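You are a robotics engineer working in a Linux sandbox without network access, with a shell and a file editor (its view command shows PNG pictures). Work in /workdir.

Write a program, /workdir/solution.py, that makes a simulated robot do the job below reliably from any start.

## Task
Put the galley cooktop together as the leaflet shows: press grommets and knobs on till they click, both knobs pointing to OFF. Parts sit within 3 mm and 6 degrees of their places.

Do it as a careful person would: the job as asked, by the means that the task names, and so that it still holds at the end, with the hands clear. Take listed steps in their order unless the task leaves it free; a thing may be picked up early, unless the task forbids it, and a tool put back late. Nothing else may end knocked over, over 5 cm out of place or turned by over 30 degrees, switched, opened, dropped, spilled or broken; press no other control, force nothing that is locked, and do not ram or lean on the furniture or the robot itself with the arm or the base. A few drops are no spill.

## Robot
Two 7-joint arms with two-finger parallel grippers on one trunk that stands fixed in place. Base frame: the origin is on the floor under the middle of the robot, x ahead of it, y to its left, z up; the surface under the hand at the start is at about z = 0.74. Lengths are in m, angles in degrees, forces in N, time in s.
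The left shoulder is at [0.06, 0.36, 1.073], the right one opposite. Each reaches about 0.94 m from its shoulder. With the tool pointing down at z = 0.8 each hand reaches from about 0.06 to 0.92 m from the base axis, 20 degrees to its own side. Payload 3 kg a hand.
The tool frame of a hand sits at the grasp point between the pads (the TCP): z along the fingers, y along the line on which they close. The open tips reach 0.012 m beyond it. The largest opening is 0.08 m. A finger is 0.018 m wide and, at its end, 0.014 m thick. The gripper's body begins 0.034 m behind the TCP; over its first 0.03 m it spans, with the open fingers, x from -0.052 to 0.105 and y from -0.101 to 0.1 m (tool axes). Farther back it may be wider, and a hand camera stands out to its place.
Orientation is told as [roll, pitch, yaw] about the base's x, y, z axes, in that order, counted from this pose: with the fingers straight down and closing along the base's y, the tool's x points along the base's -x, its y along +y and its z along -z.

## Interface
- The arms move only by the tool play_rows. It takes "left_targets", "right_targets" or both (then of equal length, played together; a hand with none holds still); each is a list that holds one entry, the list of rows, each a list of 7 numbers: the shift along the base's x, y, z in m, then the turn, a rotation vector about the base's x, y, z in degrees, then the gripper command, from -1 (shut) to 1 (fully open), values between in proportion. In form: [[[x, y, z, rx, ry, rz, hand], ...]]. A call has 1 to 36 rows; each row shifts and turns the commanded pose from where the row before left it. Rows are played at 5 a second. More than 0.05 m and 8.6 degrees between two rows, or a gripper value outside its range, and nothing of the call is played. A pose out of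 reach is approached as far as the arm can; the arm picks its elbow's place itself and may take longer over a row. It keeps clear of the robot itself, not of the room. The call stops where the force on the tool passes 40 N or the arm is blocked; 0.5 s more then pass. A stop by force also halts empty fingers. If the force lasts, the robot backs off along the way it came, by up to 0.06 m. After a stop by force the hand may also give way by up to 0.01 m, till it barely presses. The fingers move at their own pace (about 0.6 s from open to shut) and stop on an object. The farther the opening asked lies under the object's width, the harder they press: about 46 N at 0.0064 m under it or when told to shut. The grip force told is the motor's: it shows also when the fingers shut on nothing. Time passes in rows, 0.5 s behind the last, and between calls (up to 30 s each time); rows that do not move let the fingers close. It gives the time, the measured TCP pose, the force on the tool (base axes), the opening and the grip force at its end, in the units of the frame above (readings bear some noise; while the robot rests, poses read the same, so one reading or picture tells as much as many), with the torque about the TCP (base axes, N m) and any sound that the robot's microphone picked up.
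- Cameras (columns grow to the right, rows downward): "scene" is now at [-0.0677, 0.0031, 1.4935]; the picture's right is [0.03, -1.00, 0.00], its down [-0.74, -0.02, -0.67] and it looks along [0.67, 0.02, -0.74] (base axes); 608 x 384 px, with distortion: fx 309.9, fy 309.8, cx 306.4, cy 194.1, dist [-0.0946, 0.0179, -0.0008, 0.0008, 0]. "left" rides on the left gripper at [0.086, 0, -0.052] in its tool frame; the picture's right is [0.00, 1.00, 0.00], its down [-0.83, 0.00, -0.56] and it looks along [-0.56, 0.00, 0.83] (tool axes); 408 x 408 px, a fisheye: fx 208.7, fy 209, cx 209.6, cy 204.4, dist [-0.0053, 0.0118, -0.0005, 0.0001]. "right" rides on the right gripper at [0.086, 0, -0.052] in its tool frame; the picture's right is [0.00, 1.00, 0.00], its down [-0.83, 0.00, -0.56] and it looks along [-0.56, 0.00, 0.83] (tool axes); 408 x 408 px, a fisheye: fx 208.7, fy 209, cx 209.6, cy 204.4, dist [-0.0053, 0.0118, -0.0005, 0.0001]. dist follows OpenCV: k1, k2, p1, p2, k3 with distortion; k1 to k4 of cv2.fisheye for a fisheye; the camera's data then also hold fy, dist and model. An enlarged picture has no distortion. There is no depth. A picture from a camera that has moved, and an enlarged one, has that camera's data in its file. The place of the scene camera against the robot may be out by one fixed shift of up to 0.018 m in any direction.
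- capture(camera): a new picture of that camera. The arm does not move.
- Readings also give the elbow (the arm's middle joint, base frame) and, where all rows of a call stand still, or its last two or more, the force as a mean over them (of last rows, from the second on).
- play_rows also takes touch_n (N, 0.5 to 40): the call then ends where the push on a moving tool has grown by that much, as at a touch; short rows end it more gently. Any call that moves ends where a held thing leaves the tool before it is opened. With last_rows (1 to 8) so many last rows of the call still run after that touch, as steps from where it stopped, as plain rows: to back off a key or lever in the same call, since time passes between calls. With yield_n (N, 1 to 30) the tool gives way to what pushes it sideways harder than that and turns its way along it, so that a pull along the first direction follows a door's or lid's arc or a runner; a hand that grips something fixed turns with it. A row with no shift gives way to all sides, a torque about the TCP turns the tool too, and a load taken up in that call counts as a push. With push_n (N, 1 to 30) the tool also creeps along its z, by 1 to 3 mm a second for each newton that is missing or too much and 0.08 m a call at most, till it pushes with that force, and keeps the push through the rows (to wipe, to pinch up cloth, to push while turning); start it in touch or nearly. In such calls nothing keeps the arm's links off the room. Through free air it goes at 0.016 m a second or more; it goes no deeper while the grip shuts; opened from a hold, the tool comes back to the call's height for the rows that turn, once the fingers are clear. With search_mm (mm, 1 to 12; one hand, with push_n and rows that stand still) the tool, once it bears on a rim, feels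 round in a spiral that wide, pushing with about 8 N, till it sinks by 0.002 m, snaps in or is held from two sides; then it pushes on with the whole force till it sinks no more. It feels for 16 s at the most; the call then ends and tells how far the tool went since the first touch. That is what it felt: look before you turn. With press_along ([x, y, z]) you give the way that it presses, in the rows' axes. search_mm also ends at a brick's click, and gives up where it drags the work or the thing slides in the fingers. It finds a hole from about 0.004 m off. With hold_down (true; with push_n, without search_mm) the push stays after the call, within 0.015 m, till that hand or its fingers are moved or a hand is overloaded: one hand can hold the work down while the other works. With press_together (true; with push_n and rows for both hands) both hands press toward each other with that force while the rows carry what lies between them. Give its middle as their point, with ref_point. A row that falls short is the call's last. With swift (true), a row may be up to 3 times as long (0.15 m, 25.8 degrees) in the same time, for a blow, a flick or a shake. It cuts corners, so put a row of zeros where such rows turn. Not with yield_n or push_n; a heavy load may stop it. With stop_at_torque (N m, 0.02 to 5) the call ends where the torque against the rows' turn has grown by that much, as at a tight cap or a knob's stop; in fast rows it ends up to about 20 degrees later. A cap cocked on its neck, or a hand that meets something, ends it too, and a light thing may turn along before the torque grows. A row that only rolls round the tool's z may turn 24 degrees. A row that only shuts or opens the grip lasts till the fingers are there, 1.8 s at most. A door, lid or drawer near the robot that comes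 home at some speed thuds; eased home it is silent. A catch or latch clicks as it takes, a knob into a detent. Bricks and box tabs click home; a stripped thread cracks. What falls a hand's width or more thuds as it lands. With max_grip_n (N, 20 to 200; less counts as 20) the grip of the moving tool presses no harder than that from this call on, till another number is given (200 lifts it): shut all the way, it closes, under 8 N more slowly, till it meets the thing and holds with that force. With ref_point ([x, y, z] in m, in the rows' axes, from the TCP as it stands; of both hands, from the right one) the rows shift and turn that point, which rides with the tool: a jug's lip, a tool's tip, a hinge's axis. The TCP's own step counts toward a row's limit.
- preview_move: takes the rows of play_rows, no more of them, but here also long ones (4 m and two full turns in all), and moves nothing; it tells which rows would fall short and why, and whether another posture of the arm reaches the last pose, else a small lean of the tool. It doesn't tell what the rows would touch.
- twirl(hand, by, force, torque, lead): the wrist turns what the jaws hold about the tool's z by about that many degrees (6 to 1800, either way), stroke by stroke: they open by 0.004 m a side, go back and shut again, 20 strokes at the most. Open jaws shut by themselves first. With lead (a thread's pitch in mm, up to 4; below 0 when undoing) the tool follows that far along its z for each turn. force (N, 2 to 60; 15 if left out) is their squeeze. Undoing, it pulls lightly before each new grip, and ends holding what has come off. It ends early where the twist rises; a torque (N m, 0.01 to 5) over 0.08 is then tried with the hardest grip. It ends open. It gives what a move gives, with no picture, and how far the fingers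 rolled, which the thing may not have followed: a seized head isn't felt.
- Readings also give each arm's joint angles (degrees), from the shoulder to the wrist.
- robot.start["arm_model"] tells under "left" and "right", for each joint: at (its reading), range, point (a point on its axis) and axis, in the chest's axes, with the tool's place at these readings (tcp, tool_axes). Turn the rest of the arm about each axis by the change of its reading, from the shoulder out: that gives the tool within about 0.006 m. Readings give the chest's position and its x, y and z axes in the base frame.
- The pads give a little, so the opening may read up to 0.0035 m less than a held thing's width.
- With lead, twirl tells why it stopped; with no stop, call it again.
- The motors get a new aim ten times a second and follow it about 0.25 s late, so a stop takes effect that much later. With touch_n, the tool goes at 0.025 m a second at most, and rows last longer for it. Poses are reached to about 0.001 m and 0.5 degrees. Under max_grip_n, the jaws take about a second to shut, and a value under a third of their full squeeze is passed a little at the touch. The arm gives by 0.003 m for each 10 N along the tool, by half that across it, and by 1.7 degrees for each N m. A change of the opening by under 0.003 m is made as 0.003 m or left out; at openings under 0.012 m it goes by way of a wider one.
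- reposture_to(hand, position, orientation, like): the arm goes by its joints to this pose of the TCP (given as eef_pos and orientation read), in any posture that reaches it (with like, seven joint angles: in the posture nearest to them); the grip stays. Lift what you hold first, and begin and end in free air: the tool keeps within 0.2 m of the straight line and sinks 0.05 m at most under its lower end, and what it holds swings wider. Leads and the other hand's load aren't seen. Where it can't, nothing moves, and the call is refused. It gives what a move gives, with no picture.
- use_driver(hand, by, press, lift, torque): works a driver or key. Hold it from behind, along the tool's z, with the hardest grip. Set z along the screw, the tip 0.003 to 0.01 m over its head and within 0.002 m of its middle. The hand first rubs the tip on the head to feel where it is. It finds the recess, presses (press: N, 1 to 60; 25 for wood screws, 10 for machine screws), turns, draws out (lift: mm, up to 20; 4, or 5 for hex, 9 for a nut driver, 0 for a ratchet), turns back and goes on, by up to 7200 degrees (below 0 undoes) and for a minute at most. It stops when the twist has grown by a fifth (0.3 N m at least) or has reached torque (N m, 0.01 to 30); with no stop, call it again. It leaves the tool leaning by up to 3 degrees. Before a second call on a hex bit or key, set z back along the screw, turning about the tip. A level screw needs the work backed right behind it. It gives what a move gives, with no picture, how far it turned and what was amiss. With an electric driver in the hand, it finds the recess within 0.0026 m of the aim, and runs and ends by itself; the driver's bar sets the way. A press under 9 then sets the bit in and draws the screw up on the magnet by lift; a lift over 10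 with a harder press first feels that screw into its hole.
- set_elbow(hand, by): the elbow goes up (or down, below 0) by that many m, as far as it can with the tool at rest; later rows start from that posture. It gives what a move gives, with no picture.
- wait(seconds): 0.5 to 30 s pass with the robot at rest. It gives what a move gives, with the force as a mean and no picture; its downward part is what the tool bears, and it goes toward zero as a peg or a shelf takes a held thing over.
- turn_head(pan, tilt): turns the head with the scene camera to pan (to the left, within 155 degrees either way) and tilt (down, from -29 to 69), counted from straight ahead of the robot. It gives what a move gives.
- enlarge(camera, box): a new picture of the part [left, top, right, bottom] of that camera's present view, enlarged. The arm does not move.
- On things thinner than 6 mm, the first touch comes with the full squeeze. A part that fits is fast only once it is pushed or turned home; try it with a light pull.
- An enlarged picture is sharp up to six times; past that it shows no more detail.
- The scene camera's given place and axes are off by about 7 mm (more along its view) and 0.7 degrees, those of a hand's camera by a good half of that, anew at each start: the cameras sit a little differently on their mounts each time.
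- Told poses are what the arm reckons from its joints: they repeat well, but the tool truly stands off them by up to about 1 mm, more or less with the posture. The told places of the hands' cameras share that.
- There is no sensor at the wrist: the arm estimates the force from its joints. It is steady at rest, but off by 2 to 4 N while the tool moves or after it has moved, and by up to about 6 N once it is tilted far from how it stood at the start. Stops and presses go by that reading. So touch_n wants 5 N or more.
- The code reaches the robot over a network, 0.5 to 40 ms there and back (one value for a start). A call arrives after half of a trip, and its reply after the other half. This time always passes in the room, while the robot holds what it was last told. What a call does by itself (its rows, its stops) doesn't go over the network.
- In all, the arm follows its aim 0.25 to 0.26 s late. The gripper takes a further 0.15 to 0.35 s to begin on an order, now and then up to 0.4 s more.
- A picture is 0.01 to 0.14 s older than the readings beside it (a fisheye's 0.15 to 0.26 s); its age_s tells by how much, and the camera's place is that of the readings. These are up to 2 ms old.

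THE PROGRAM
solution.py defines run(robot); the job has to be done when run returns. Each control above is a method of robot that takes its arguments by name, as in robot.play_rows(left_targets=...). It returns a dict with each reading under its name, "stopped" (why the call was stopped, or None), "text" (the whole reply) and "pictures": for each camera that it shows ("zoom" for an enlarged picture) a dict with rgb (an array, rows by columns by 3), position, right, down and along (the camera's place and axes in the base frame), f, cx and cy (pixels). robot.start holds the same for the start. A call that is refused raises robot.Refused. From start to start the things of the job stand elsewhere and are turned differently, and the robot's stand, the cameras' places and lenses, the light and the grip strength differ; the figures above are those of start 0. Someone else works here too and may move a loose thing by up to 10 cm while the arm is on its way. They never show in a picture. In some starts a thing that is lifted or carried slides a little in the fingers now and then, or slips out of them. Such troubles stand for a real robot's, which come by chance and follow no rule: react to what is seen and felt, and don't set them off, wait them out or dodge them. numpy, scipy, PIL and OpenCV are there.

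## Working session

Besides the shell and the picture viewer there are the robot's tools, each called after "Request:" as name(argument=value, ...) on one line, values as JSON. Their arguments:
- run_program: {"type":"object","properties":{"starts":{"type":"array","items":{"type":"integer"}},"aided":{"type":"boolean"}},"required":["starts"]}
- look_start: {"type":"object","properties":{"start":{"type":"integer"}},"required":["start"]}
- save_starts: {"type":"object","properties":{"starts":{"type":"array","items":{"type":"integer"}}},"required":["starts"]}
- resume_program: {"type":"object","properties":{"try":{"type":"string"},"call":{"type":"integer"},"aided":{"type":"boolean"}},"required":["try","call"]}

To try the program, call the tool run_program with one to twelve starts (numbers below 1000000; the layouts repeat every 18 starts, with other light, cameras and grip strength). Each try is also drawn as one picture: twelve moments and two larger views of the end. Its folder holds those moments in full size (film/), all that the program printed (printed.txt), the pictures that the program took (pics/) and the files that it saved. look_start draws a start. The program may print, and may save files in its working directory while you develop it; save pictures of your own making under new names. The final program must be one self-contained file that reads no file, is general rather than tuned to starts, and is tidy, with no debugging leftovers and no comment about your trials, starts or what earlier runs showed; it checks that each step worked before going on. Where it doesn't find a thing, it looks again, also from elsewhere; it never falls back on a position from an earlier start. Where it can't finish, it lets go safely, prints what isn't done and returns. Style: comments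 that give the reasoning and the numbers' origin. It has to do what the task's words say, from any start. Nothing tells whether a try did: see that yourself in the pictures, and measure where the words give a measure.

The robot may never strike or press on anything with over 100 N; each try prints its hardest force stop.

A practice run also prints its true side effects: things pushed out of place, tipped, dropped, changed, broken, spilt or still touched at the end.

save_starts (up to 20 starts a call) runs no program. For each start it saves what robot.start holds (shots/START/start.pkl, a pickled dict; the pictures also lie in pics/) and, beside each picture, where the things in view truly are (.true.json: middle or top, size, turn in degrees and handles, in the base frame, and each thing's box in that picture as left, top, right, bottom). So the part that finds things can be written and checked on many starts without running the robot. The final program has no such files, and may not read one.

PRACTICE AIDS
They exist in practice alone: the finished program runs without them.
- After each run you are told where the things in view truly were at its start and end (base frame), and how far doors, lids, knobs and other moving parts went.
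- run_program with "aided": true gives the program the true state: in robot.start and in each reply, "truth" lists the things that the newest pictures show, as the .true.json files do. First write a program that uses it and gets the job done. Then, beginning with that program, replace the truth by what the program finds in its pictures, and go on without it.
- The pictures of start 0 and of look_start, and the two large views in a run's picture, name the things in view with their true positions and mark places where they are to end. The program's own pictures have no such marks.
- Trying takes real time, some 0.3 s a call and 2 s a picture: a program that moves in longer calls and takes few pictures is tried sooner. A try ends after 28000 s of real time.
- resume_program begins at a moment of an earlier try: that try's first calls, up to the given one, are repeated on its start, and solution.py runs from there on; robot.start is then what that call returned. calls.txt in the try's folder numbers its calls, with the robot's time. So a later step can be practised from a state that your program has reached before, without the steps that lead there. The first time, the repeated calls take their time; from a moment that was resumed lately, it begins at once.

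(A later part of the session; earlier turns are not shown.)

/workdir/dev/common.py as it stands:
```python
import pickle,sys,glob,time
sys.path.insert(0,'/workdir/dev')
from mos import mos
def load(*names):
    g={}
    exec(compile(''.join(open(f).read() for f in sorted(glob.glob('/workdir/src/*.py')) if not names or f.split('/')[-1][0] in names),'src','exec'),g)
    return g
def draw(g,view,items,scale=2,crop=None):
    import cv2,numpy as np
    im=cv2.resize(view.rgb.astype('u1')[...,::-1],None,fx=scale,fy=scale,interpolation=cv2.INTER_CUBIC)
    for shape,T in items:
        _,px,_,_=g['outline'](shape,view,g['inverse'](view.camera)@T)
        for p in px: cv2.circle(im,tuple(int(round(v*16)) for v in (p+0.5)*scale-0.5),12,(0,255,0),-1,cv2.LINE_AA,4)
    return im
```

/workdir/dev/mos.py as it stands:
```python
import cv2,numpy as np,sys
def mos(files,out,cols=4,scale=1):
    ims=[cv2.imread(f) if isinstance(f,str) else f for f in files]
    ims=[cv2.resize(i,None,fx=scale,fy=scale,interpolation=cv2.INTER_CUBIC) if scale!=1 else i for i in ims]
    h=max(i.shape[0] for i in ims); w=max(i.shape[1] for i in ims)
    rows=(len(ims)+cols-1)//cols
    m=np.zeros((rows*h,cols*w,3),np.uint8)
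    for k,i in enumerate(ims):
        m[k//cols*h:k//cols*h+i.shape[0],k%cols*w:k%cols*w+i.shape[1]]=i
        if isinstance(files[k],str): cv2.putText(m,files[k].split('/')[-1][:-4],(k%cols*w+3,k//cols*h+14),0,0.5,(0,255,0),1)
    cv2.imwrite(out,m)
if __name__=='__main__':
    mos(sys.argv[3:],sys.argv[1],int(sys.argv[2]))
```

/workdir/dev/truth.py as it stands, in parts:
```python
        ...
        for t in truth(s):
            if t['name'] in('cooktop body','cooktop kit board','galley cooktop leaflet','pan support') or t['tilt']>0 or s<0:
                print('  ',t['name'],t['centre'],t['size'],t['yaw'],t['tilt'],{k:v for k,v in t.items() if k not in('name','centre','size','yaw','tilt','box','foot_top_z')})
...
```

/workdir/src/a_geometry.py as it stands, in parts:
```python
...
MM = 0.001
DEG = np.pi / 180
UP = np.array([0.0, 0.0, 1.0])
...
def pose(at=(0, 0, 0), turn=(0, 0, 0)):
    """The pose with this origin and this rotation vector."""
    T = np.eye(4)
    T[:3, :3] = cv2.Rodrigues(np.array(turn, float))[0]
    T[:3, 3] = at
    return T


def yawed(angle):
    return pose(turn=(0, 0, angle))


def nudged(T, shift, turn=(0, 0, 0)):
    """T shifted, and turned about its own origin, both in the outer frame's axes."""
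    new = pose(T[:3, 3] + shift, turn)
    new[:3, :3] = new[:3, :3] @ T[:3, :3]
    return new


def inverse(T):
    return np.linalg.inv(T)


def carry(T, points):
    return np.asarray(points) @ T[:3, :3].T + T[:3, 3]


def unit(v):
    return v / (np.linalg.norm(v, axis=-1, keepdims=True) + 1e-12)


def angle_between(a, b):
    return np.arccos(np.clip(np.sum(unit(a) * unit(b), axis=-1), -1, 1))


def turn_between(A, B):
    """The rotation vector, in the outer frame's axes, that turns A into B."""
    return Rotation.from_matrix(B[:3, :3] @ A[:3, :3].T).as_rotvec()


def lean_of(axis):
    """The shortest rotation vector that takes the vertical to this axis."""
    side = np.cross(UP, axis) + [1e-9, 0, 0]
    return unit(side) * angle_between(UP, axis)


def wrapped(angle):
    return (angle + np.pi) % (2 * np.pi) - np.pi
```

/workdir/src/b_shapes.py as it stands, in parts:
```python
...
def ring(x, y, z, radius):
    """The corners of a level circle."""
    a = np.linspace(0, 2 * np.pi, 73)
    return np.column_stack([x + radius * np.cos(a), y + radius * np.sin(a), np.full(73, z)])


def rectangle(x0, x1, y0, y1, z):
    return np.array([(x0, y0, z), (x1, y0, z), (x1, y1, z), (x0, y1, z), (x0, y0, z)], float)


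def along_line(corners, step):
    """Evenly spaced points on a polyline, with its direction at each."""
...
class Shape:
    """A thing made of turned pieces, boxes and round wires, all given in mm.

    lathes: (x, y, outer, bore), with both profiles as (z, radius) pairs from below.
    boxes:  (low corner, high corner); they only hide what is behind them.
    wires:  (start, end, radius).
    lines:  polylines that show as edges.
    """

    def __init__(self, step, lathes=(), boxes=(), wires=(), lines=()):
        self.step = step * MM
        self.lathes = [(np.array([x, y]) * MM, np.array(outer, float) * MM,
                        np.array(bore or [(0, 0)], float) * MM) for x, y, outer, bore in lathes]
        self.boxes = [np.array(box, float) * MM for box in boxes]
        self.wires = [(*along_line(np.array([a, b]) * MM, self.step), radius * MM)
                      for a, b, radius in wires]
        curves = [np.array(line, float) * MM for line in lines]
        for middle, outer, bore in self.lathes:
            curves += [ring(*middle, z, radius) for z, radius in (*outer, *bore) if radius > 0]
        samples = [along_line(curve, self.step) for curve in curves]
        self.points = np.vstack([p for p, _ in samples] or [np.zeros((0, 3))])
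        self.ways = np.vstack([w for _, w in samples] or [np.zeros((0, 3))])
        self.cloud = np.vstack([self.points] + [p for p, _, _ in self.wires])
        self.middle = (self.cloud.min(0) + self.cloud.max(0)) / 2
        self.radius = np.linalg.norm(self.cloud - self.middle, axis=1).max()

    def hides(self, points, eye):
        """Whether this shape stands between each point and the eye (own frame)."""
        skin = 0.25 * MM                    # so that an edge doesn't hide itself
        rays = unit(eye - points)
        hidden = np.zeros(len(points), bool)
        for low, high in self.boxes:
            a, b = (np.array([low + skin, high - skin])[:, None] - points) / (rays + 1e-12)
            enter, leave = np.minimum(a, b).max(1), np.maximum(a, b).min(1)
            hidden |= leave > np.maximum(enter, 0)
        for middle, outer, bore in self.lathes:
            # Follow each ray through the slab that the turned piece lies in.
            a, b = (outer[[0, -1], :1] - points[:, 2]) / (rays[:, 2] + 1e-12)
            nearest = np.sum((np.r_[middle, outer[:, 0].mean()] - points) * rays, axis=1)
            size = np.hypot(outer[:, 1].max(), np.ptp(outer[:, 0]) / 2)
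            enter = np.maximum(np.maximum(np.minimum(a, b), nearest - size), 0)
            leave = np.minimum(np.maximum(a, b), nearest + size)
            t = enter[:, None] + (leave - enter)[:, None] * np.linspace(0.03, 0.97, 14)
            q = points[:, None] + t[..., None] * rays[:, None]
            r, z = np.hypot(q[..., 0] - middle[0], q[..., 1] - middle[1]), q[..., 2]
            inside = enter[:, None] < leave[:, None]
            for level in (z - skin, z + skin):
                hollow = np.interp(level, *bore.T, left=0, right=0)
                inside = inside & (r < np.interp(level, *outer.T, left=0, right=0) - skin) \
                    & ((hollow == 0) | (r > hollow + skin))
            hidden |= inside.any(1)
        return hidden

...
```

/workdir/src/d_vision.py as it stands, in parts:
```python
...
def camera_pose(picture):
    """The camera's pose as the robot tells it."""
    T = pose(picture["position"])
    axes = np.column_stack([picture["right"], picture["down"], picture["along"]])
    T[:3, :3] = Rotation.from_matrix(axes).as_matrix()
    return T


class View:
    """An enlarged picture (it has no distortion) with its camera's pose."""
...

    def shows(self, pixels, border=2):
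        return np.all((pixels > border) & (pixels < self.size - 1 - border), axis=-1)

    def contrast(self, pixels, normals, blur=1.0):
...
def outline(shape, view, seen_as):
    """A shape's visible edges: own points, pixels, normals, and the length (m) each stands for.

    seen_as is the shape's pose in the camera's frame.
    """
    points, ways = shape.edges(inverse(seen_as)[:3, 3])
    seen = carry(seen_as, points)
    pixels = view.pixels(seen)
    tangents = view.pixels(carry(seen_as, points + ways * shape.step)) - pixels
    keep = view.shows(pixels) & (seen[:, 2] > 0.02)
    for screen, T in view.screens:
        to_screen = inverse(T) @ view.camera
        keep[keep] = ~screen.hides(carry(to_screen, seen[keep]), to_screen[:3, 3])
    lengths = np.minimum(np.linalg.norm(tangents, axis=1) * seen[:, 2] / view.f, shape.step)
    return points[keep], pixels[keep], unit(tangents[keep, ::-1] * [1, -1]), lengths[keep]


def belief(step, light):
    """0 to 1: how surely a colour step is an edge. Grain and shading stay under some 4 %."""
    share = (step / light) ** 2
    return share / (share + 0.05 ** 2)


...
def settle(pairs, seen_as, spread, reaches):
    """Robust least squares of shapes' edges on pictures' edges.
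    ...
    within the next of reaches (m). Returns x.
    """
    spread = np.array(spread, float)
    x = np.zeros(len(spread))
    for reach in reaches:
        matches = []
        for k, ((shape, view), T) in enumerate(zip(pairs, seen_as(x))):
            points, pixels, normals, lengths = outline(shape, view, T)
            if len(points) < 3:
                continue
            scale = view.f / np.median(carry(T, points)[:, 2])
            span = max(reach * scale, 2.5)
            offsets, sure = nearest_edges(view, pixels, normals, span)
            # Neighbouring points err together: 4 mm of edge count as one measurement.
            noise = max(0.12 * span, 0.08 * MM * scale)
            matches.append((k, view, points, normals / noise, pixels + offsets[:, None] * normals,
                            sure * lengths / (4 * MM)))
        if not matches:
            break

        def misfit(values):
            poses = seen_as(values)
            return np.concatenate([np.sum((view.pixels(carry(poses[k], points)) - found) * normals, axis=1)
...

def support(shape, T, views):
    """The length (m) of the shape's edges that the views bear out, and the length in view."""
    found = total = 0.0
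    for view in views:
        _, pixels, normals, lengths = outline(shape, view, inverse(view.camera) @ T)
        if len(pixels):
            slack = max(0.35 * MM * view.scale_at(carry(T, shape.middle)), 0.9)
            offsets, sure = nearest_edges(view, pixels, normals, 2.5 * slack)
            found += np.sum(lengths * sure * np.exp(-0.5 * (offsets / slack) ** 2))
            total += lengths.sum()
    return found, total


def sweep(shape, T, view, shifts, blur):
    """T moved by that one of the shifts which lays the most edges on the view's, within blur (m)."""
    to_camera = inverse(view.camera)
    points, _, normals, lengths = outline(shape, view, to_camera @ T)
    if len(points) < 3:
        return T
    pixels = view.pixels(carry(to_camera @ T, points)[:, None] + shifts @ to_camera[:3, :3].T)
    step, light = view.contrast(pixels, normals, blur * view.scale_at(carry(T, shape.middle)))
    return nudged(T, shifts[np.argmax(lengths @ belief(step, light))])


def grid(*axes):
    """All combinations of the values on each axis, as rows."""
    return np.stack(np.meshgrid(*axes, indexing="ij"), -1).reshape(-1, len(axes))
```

```bash
cd /workdir/src; python - <<'EOF'
s=open('a_geometry.py').read()
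s=s.replace('''def inverse(T):''','''def raised(T, height):
    return pose(UP * height) @ T


def inverse(T):''')
s+='''def grid(*axes):
    """All combinations of the values on each axis, as rows."""
    return np.stack(np.meshgrid(*axes, indexing="ij"), -1).reshape(-1, len(axes))


def span(reach, step):
    """Values from -reach to reach, with zero among them."""
    return np.arange(-round(reach / step), round(reach / step) + 1) * step


def turns_about_z(count, within=2 * np.pi):
    return np.array([yawed(within * k / count) for k in range(count)])


def products(first, second):
    """Each of the first poses times each of the second."""
    return (np.asarray(first)[:, None] @ np.asarray(second)[None]).reshape(-1, 4, 4)


'''
open('a_geometry.py','w').write(s)
s=open('d_vision.py').read()
s=s[:s.index('def grid(')]
s=s.replace('span = max(reach * scale, 2.5)','window = max(reach * scale, 2.5)').replace('normals, span)','normals, window)').replace('0.12 * span','0.12 * window')
s=s.replace('''    keep = view.shows(pixels) & (seen[:, 2] > 0.02)
    for screen, T in view.screens:
        to_screen = inverse(T) @ view.camera
        keep[keep] = ~screen.hides(carry(to_screen, seen[keep]), to_screen[:3, 3])
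''','''    keep = view.shows(seen)
''')
s=s.replace('''    def shows(self, pixels, border=2):
        return np.all((pixels > border) & (pixels < self.size - 1 - border), axis=-1)
''','''    def shows(self, seen):
        """Whether points, given in the camera's frame, are in the picture and not screened."""
        pixels = self.pixels(seen)
        shown = np.all((pixels > 2) & (pixels < self.size - 3), axis=-1) & (seen[:, 2] > 0.02)
        rays = unit(seen)
        for screen, T in self.screens:
            to_screen = inverse(T) @ self.camera
            middle = carry(inverse(to_screen), screen.middle)
            near = shown & (np.linalg.norm(np.cross(rays, middle), axis=1) < screen.radius)
            if near.any():
                shown[near] = ~screen.hides(carry(to_screen, seen[near]), to_screen[:3, 3])
        return shown
''')
s=s.replace('''    """T moved by that one of the shifts which lays the most edges on the view's, within blur (m)."""''','''    """The one of the shifts that lays the most edges on the view's, give or take blur (m).

    Returns the length (m) of those edges, less a toll on all that should show, and the shifted T.
    """''').replace('''    if len(points) < 3:
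        return T
''','''    if len(points) < 3:
        return -np.inf, T
''').replace('''    return nudged(T, shifts[np.argmax(lengths @ belief(step, light))])''','''    found = lengths @ belief(step, light)
    return found.max() - 0.4 * lengths.sum(), nudged(T, shifts[found.argmax()])''')
s=s.replace('def support(shape','def borne_out(shape')
open('d_vision.py','w').write(s)
s=open('b_shapes.py').read()
s=s.replace('''        self.cloud = np.vstack([self.points] + [p for p, _, _ in self.wires])
        self.middle = (self.cloud.min(0) + self.cloud.max(0)) / 2
        self.radius = np.linalg.norm(self.cloud - self.middle, axis=1).max()
''','''        self.skin = self.surface()
        cloud = np.vstack([self.points, self.skin])
        self.middle = (cloud.min(0) + cloud.max(0)) / 2
        self.radius = np.linalg.norm(cloud - self.middle, axis=1).max()

    def surface(self):
        """Points all over the outside, a step apart; bores count as filled."""
        points = [np.zeros((0, 3))]
        for middle, outer, _ in self.lathes:
            profile = np.vstack([(outer[0, 0], 0), outer, (outer[-1, 0], 0)])
            for z, radius in (*along_line(profile, self.step)[0], *outer):
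                points.append(along_line(ring(*middle, z, radius + 1e-5), self.step)[0])
        for low, high in self.boxes:
            cells = grid(*(np.linspace(a, b, int((b - a) / self.step) + 2) for a, b in zip(low, high)))
            points.append(cells[((cells == low) | (cells == high)).any(1)])
        for p, _, radius in self.wires:
            points += [p + radius * way for way in (*np.eye(3), *-np.eye(3))]
        return np.vstack(points)
''').replace("boxes:  (low corner, high corner); they only hide what is behind them.","boxes:  (low corner, high corner); their edges count only if given as lines too.").replace("skin = 0.25 * MM                    #","slack = 0.25 * MM                   #").replace("low + skin, high - skin","low + slack, high - slack").replace("(z - skin, z + skin)","(z - slack, z + slack)").replace("right=0) - skin","right=0) - slack").replace("hollow + skin","hollow + slack")
open('b_shapes.py','w').write(s)
EOF
cat > c_kit.py <<'EOF'
# ---------------------------------------------------------------------------
# The kit, in mm, as measured in enlarged pictures. The cooktop's frame has its origin in the
# middle of the top plate, x from the knobs to the burners, y toward the large burner.
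# ---------------------------------------------------------------------------

TABLE = -57
PLATE = (-125, 125, -170, 170, 0)           # from x to x, from y to y, top
BOARD = (-155, 175, -430, 430, -48)         # the body is clamped to this board, the rack fixed on it
RACK = (-125, 119, -407, -383, -38)
LARGE, SMALL = (32, 82), (32, -82)          # the burners
FOOT = 57.5                                 # a pan support's feet, from its middle in x and y
HOLES = [(x + s * FOOT, y - s * FOOT) for x, y in (LARGE, SMALL) for s in (1, -1)]
SPINDLES = [(-86, 60), (-86, -60)]          # each with its OFF dot 28.5 further along x

FITTINGS = [(*LARGE, [(0, 33), (11, 29)], [(10.9, 14), (11, 14)]),
            (*SMALL, [(0, 26), (11, 22)], [(10.9, 10), (11, 10)]),
            *[(x, y, [(0, 8), (8.1, 8), (9, 7), (9.01, 3), (19, 3), (20, 2)], None) for x, y in SPINDLES]]
MARKS = [rectangle(*PLATE), *[ring(x, y, 0, 5.7) for x, y in HOLES],
         *[ring(x + 28.5, y, 0, 2.5) for x, y in SPINDLES]]
COOKTOP = Shape(2.5, FITTINGS, lines=MARKS)
KIT = Shape(6, FITTINGS, [((-125, -170, -10), (125, 170, 0)), ((-105, -150, -48), (105, 150, -10))],
            lines=[*MARKS, rectangle(*BOARD), rectangle(*RACK)])
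# The leaflet stands behind the cooktop and leans back; its frame is at the middle of its foot.
LEAFLET = Shape(8, lines=[[(0, -210, 1), (0, 210, 1), (148, 210, 264), (148, -210, 264), (0, -210, 1)]])

TOOL_DOWN = np.diag([-1.0, 1.0, -1.0, 1.0])             # the tool's axes at orientation [0, 0, 0]
LYING = pose(turn=(0, np.pi / 2, 0))
INVERTED = pose(turn=(0, np.pi, 0))


def leaning(degrees, count):
    """Stances that lean by so much, to so many sides."""
    return products(turns_about_z(count), [pose(turn=(0, degrees * DEG, 0))])


def rim_handles(low, high, leans):
    """Ways to hold a round part by its wall between two heights: the tool's poses and their costs.

    The pads meet the wall along a line. The more of it lies on them (they span 8 either way in
    the tool's x and -5 to 11 in its z), the safer the hold; 4.5 is the least that is taken.
    """
    handles, costs = [], []
    line = np.outer(np.linspace(low, high, 25), UP) * MM
    for lean, x, z in grid(leans, (-6, -3, 0, 3, 6), (3, 5, 6.5, 7.5, 9)):
        handle = pose(line.mean(0), (0, lean * DEG, 0)) @ TOOL_DOWN @ pose((-x * MM, 0, -z * MM))
        across, _, along = carry(inverse(handle), line).T / MM
        held = np.mean((abs(across) < 8) & (along > -5) & (along < 11)) * (high - low)
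        if held >= 4.5:
            handles.append(handle)
            costs.append(0.4 * max(8 - held, 0) + (x / 5) ** 2 + 0.01 * abs(lean))
    return np.array(handles), np.array(costs)


class Kind:
    """One sort of part. Its frame has the origin in the middle of its underside, as fitted.

    width: where the pads hold it.  seats: its places.  entry: how far it sinks into one.
    symmetry: in how many turns about its axis it looks alike (24 stands for round).
    stances: the attitudes from which the search for it in a picture starts, likeliest first.
    """

    def __init__(self, name, colour, shape, width, handles, seats, entry, stances,
                 symmetry=24, clicks=False, soft=False, marked=None):
        self.name, self.colour, self.shape = name, colour, shape
        self.width, self.entry = width * MM, entry * MM
        self.handles, self.handle_costs = handles
        self.seats = [pose(np.array(seat) * MM) for seat in seats]
        self.stances, self.turns = stances, turns_about_z(symmetry)
        self.round, self.clicks, self.soft = symmetry == 24, clicks, soft
        self.height = shape.skin[:, 2].max()
        # The points at which its colour shows.
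        self.marked = shape.skin[::7] if marked is None else np.array(marked) * MM


ROUND_STANCES = [[np.eye(4)], leaning(22, 8), [*leaning(45, 8), INVERTED]]
SMALL_LEANS = span(40, 10)


def crown(size, burner, radius, spigot, recess):
    shape = Shape(2, [(0, 0, [(0, spigot - 1), (1, spigot), (9, spigot), (9.01, radius), (21, radius)],
                       [(14, recess), (20, recess), (21, recess + 1)])])
    return Kind(f"{size} burner crown", "gold", shape, 2 * radius, rim_handles(9, 21, SMALL_LEANS),
                [(*burner, 2)], 9, ROUND_STANCES)


def disc(size, burner, radius, spigot):
    shape = Shape(2, [(0, 0, [(0, spigot - 1), (1, spigot), (5.9, spigot), (5.91, radius),
                              (13.1, radius), (15, 0)], None)])
    return Kind(f"{size} burner disc", "dark", shape, 2 * radius, rim_handles(6, 13, SMALL_LEANS),
                [(*burner, 17)], 6, ROUND_STANCES)


def grommet():
    shape = Shape(1, [(0, 0, [(0, 3.7), (0.8, 4.6), (8, 4.6), (8.01, 8.5), (18, 8.5)],
                       [(9, 3.4), (16.5, 3.4), (18, 5)])])
    stances = [[np.eye(4)], [*leaning(84, 12), *leaning(25, 6), INVERTED],
               [*leaning(55, 10), *leaning(115, 10), *leaning(150, 6)]]
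    return Kind("grommet", "red", shape, 17, rim_handles(8, 18, np.arange(-170, 181, 10)),
                [(x, y, -8) for x, y in HOLES], 8, stances, clicks=True, soft=True)


def pan_support():
    """A square wire frame on four posts, with four fingers that rise from it and point inward."""
    quarter = [((FOOT, FOOT, 0), (FOOT, FOOT, 22), 2.7), ((FOOT, 3 - FOOT, 25), (FOOT, FOOT - 3, 25), 2.85),
               ((FOOT, 0, 28), (FOOT, 0, 39), 2.85), ((FOOT - 5, 0, 44), (18, 0, 44), 2.85)]
    wires = [(carry(turn, a), carry(turn, b), radius) for turn in turns_about_z(4) for a, b, radius in quarter]
    shape = Shape(3, wires=wires)
    # It is held by a finger's tip, near its weight, and with the camera outside, to see it whole.
    handles = [pose((-0.029, 0, 0.044), (0, lean * DEG, 0)) @ TOOL_DOWN @ pose((0, 0, -0.005))
               for lean in (0, -15, 15)]
    return Kind("pan support", "dark", shape, 6, (np.array(handles), np.array([0, 1, 1])),
                [(*LARGE, 0), (*SMALL, 0)], 10, [turns_about_z(15, np.pi / 2)], symmetry=4,
                marked=np.vstack([points for points, _, _ in shape.wires])[::3] / MM)


def bezel():
    shape = Shape(2, [(0, 0, [(0, 22), (7, 22), (8, 21)], [(0, 8.5), (8, 8.5)])])
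    return Kind("bezel", "dark", shape, 44, rim_handles(0, 7.5, SMALL_LEANS),
                [(x, y, 0) for x, y in SPINDLES], 9, [*ROUND_STANCES[:2], leaning(45, 8)],
                marked=ring(0, 0, 8, 15))


def knob():
    """A skirt with a fin on it. The fin's red stripe points along x, which is OFF when seated."""
    fin = [rectangle(-14.8, 14.8, -5.7, 5.7, 26), rectangle(3.2, 14.6, -1.6, 1.6, 26),
           *[[(x, y, 14), (x, y, 26)] for x, y in grid((-14.8, 14.8), (-5.7, 5.7))]]
    shape = Shape(1.5, [(0, 0, [(0, 17), (12, 17), (13, 16)], None)],
                  [((-14.8, -5.7, 12), (14.8, 5.7, 26))], lines=fin)
    handles, costs = rim_handles(0, 12, SMALL_LEANS)
    stances = [turns_about_z(18), products(leaning(24, 6), turns_about_z(12))]
    return Kind("knob", "red", shape, 34, (products(turns_about_z(24), handles), np.tile(costs, 24)),
                [(x, y, 9) for x, y in SPINDLES], 11, stances, symmetry=1, clicks=True,
                marked=[(x, 0, 26) for x in range(5, 14)])


# The leaflet's steps 2 to 7; its step 1 is the body, which already stands on the board.
STEPS = [[grommet()],
         [crown("large", LARGE, 29, 12.5, 18), crown("small", SMALL, 22, 8.5, 13)],
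         [disc("large", LARGE, 29, 17.5), disc("small", SMALL, 22, 12.5)],
         [pan_support()], [bezel()], [knob()]]
KINDS = [kind for step in STEPS for kind in step]


EOF
cat > f_arm.py <<'EOF'
# ---------------------------------------------------------------------------
# The hands and arms
# ---------------------------------------------------------------------------

class Trouble(Exception):
    """A step didn't work out; the job may still be saved by another attempt."""


def paired(boxes, opening):
    """One finger's boxes (mm, y from its pad's face) for both fingers at this opening (m)."""
    boxes = np.array(boxes, float) + [0, opening / MM / 2, 0]
    return [*boxes, *np.sort(boxes * [1, -1, 1], axis=1)]


# The hand in the tool's frame, in mm: from the robot's description, and as one camera sees the other.
FINGERTIP = [((-9, 0, -6), (9, 14.5, 12))]
FINGER_ROOT = [((-10.5, 6, -20), (10.5, 21, -6)), ((-10.5, 0, -34), (10.5, 27, -20))]
PALM = ((-22, -101, -100), (22, 101, -34))
BULK = Shape(15, lathes=[(0, 0, [(-210, 46), (-146, 46), (-145, 85), (-110, 85)], None)],
             boxes=[PALM, ((-53, -18, -82), (-28, 18, -45)),
                    ((80, -18, -64), (99, 18, -43)), ((72, -18, -86), (115, 18, -62))]).skin
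CAMERA_IN_TOOL = np.array([0.086, 0, -0.052])
TIPS = 0.012                                # the fingertips' reach beyond the TCP
# The edges of a pad's black block that show in its hand's camera.
PAD_EDGES = [[(8.15, 3, 10.3), (8.15, 12, 10.3)], [(8.7, 9.55, 8), (8.7, 9.55, -4)],
             [(-8.9, 2.5, -5.4), (-8.9, 8, -5.4)], [(-8, -0.2, -5.5), (-3, -0.2, -5.5)]]


def fingers(opening):
    """Points on the fingers at this opening (m)."""
    return np.vstack([Shape(step, boxes=paired(boxes, opening)).skin
                      for step, boxes in ((5, FINGERTIP), (11, FINGER_ROOT))])


def hand_screen(opening):
    """What of the hand blocks its camera's view, a millimetre larger so that its edges are left out."""
    boxes = np.array([PALM, *paired(FINGERTIP + FINGER_ROOT, opening)]) + [[-1], [1]]
    return Shape(40, boxes=boxes)


def pad_edges(opening):
    lines = np.array(PAD_EDGES) + [0, opening / MM / 2, 0]
    return Shape(0.7, lines=[*lines, *(lines * [1, -1, 1])])


def box_around(lens, seen):
    """The box, in a camera's raw picture, round points given in that camera's frame."""
    sideways = np.linalg.norm(seen[:, :2], axis=1, keepdims=True) + 1e-9
    if "fish" in lens["model"]:
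        radius = np.arctan2(sideways, seen[:, 2:])
    else:
        radius = np.minimum(sideways / np.maximum(seen[:, 2:], 1e-3), 1.5)
        radius = radius * (1 + lens["dist"][0] * radius ** 2 + lens["dist"][1] * radius ** 4)
    pixels = [lens["cx"], lens["cy"]] + lens["f"] * radius * seen[:, :2] / sideways
    size = np.array(lens["rgb"].shape[1::-1])
    low = np.clip(pixels.min(0), 0, size - 30)
    return [float(v) for v in (*low, *np.clip(pixels.max(0), low + 30, size))]


class Arm:
    """One arm. Every move is reckoned from the measured pose, so errors don't add up."""

    ROW_SHIFT, ROW_TURN = 0.045, 8.2 * DEG  # a little under what one row may do

    def __init__(self, robot, side):
        self.robot, self.side = robot, side
        self.sign = 1 if side == "left" else -1
        self.shoulder = np.array([0.06, 0.36 * self.sign, 1.073])
        self.read(robot.start)
        self.opening = min(self.width, 0.08)
        self.lens = robot.start["pictures"][side]
        self.camera_in_tool = inverse(self.tool) @ camera_pose(self.lens)
        self.mount = None                   # known once the camera is calibrated
        self.snaps = 0
        self.shunned = []                   # poses that this arm has failed to reach

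    def read(self, reply):
        self.tool = pose(reply[f"{self.side}_eef_pos"]) @ TOOL_DOWN
        turn = Rotation.from_euler("xyz", reply[f"{self.side}_orientation"], degrees=True)
        self.tool[:3, :3] = turn.as_matrix() @ self.tool[:3, :3]
        self.width = reply[f"{self.side}_gripper_width"]
        self.grip = reply[f"{self.side}_grasp_force"]
        self.joints = np.array(reply[f"{self.side}_joint angles"]) * DEG

    # -- moving

    def rows(self, poses, start):
        grip = self.opening / 0.04 - 1
        return [[*map(float, B[:3, 3] - A[:3, 3]), *map(float, turn_between(A, B) / DEG), float(grip)]
                for A, B in zip([start, *poses], poses)]

    def play(self, poses, **options):
        """Play one row to each pose. Returns why the robot stopped, if it did."""
        rows = self.rows(poses, self.tool)
        for first in range(0, len(rows), 36):
            reply = self.robot.play_rows(**{f"{self.side}_targets": [rows[first:first + 36]]}, **options)
            self.read(reply)
            self.snaps += any(sound in str(reply.get("heard", "")) for sound in ("snap", "click"))
            if reply["stopped"]:
                return reply["stopped"]
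        return None

    def line(self, start, goal, step=ROW_SHIFT):
        """Poses on the straight way to the goal, a row apart."""
        shift, turn = goal[:3, 3] - start[:3, 3], turn_between(start, goal)
        count = int(max(np.linalg.norm(shift) / step, np.linalg.norm(turn) / self.ROW_TURN)) + 1
        return [nudged(start, shift * k / count, turn * k / count) for k in range(1, count + 1)]

    def go(self, goal, step=0.02):
        """Straight to the goal; the last row is for the arm to settle."""
        return self.play([*self.line(self.tool, goal, step), goal])

    def feel(self, goal, force=7):
        """Slowly toward the goal, until the tool touches something. Returns the distance left."""
        self.play(self.line(self.tool, goal, 0.004), touch_n=force)
        return np.linalg.norm(goal[:3, 3] - self.tool[:3, 3])

    def stay(self, rows, **options):
        return self.play([self.tool] * rows, **options)

    def open_to(self, opening):
        self.opening = np.clip(opening, 0, 0.08)
        self.stay(2)

    def is_at(self, goal):
        return np.linalg.norm(goal[:3, 3] - self.tool[:3, 3]) < 0.004 \
            and np.linalg.norm(turn_between(self.tool, goal)) < 2.5 * DEG

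    def would_reach(self, poses):
        """Ask the robot whether it could pass through these poses."""
        reply = self.robot.preview_move(**{f"{self.side}_targets": [self.rows(poses, self.tool)]})
        return not any("fall short" in key for key in reply)

    # -- what the arm can reach

    def posture(self, tools):
        """Wrist, elbow and the last three joints' angles for these poses, the elbow kept on top.

        The lengths are those of the robot's arm model: 0.327 and 0.393 m from the shoulder to
        the elbow and on to the wrist, whose axis lies 12 degrees steeper than that last line;
        from there 0.088 m across and 0.207 m along the tool to the TCP.
        """
        x, z = tools[:, :3, 0], tools[:, :3, 2]
        flange = tools[:, :3, 3] - 0.207 * z - self.shoulder
        across = unit(flange * [1, 1, 0])
        for _ in range(4):
            wrist = flange - 0.088 * across
            out = unit(wrist * [1, 1, 0])
            reach = np.linalg.norm(wrist, axis=1)
            cosine = (0.327 ** 2 + reach ** 2 - 0.393 ** 2) / (2 * 0.327 * reach)
            rise = (np.arcsin(wrist[:, 2] / reach) + np.arccos(np.clip(cosine, -1, 1)))[:, None]
            elbow = 0.327 * (np.cos(rise) * out + np.sin(rise) * UP)
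            slope = np.arctan2(wrist[:, 2] - elbow[:, 2], np.sum((wrist - elbow) * out, axis=1)) - 12 * DEG
            forearm = np.cos(slope)[:, None] * out + np.sin(slope)[:, None] * UP
            level = np.cross(UP, out)
            hinge = unit(np.cross(forearm, z))
            hinge *= np.where(np.sum(hinge * level, axis=1) < 0, -1, 1)[:, None]
            across = np.cross(z, hinge)
        twist = angle_between(hinge, level)
        bend = np.arctan2(np.sum(forearm * across, axis=1), np.sum(forearm * z, axis=1))
        roll = self.sign * np.arctan2(np.sum(np.cross(x, across) * -z, axis=1), -np.sum(x * across, axis=1))
        return wrist + self.shoulder, elbow + self.shoulder, twist, bend, wrapped(roll + 45 * DEG) - 45 * DEG

    def strain(self, tools):
        """A cost for each pose that grows toward the arm's limits, and is endless beyond them."""
        wrist, _, twist, bend, roll = self.posture(tools)
        reach = np.linalg.norm(wrist - self.shoulder, axis=1)
        tilt = angle_between(-tools[:, :3, 2], UP)
        # Each term is 0 while all is easy and 1 at the limit. The wrist gets 0.21 to 0.715 m from
        # the shoulder; joint 6 bends down to -33 degrees, joint 7 turns 164 either way from -45.
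        terms = np.maximum([(reach - 0.62) / 0.085, (0.32 - reach) / 0.095, (twist / DEG - 40) / 55,
                            (15 - bend / DEG) / 43, (abs(roll / DEG + 45) - 115) / 40,
                            (tilt / DEG - 35) / 30], 0)
        cost = 3 * np.sum(terms ** 2, axis=0) + (tilt / (30 * DEG)) ** 2 + 0.15 * abs(roll + 20 * DEG)
        cost[terms.max(0) > 1] = np.inf
        for T in self.shunned:
            near = np.linalg.norm(tools[:, :3, 3] - T[:3, 3], axis=1) < 0.06
            cost[near & (np.sum(tools[:, :3, :3] * T[:3, :3], axis=(1, 2)) > 1 + 2 * np.cos(20 * DEG))] = np.inf
        return cost

    def swing(self, start, goal, count):
        """Poses from start to goal on an arc round the shoulder, joint 7 turning the way that is open."""
        ends = []
        for T, roll in zip((start, goal), self.posture(np.array([start, goal]))[-1]):
            x, y, z = T[:3, 3] - self.shoulder
            lean = lean_of(-T[:3, 2])
            level = pose(turn=-lean) @ T @ TOOL_DOWN
            bearing = np.arctan2(y, x)
            expected = bearing + self.sign * roll
            yaw = expected + wrapped(np.arctan2(level[1, 0], level[0, 0]) - expected)
            ends.append([np.hypot(x, y), bearing, z, yaw, *lean])
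        return np.array([pose(self.shoulder + (r * np.cos(bearing), r * np.sin(bearing), z), lean)
                         @ yawed(yaw) @ TOOL_DOWN for r, bearing, z, yaw, *lean in np.linspace(*ends, count)])

    def in_rows(self, way):
        """A finely stepped way, thinned out to poses that lie a row apart."""
        poses, last = [], way[0]
        for here, ahead in zip(way[1:], [*way[2:], None]):
            if ahead is None or len(self.line(last, ahead)) > 1:
                poses += self.line(last, here)
                last = here
        return poses

    # -- looking

    def view(self, point, radius, screens=()):
        """An enlarged picture of a ball round the point."""
        seen = carry(inverse(self.tool @ self.camera_in_tool), point)
        sides = unit(np.cross(seen, np.eye(3)[:2]))
        box = box_around(self.lens, seen + radius * np.vstack([sides, -sides]))
        return self.enlarge(box, screens)

    def wide_view(self, screens=()):
        """The middle of the fisheye's picture, 30 degrees either way, down to the fingers."""
        reach = self.lens["f"] * 30 * DEG
        middle = np.array([self.lens["cx"], self.lens["cy"]])
        return self.enlarge([float(v) for v in (*(middle - reach), *(middle + reach))], screens)

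    def enlarge(self, box, screens):
        picture = self.robot.enlarge(camera=self.side, box=box)["pictures"]["zoom"]
        mount = np.eye(4) if self.mount is None else self.mount
        return View(picture, mount, [(hand_screen(self.width), self.tool), *screens])


EOF
cd ../dev; python - <<'EOF'
from common import *
t=time.time(); g=load(); globals().update(g); print(time.time()-t)
for k in KINDS: print(k.name,len(k.handles),len(k.shape.skin),len(k.shape.points),k.height)
print(len(BULK),len(fingers(.03)))
class Rb: pass
np.set_printoptions(suppress=True,precision=3,linewidth=200)
for s in (0,1,2):
    rb=Rb(); rb.start=pickle.load(open(f'../shots/{s}/start.pkl','rb'))
    for side in('left','right'):
        a=Arm(rb,side); w,e,t,b,r=a.posture(a.tool[None]); print(a.joints/DEG,e,rb.start[side+'_elbow'],t/DEG,b/DEG,r/DEG)
print({k:v for k,v in rb.start['pictures']['left'].items() if k!='rgb'}); print({k:v for k,v in rb.start['pictures']['scene'].items() if k!='rgb'})
EOF
```

```text
0.5161454677581787
grommet 900 1371 260 0.018000000000000002
large burner crown 225 2317 470 0.021
small burner crown 225 1495 342 0.021
large burner disc 225 2126 344 0.015
small burner disc 225 1356 252 0.015
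pan support 3 1392 0 0.046849999999999996
bezel 225 1232 258 0.008
knob 5400 2490 315 0.026000000000000002
855 284
[ 40.5 -25.    7.6 137.3   3.5  67.5  46.1] [[0.022 0.403 1.395]] [0.0079, 0.39, 1.3942] [0.] [67.489] [49.066]
[  2.8 -15.5   4.8 135.1   1.5  60.3   6.8] [[ 0.055 -0.361  1.4  ]] [0.054, -0.3532, 1.399] [0.] [60.41] [7.973]
[  1.3  -3.8   1.9 130.1   0.2  53.7   3.2] [[0.121 0.357 1.394]] [0.121, 0.3561, 1.3942] [0.007] [53.713] [3.257]
[ 14.8  10.1   5.6 114.8  -1.2  55.1  21. ] [[ 0.188 -0.313  1.37 ]] [0.1902, -0.317, 1.37] [0.] [55.138] [20.134]
[  9.8   8.1   4.7 115.1  -0.8  56.9  14.9] [[0.182 0.329 1.375]] [0.183, 0.3321, 1.3741] [0.029] [56.997] [14.285]
[  5.6  -5.    4.9 121.5   0.5  63.4  10.3] [[ 0.114 -0.35   1.395]] [0.1141, -0.348, 1.3947] [0.] [63.536] [10.602]
{'position': array([0.537, 0.215, 1.079]), 'right': array([0.002, 1.   , 0.001]), 'down': array([ 0.827, -0.002,  0.562]), 'along': array([ 0.562, -0.001, -0.827]), 'f': 208.7, 'cx': 209.6, 'cy': 204.4, 'fy': 209.0, 'dist': array([-0.005,  0.012, -0.001,  0.   ]), 'model': 'fisheye', 'age_s': 0.225}
{'position': array([-0.077,  0.018,  1.484]), 'right': array([ 0.202, -0.979,  0.   ]), 'down': array([-0.789, -0.163, -0.592]), 'along': array([ 0.58 ,  0.12 , -0.806]), 'f': 325.8, 'cx': 306.4, 'cy': 194.1, 'fy': 325.6, 'dist': array([-0.095,  0.018, -0.001,  0.001,  0.   ]), 'model': 'radial', 'age_s': 0.094}
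```

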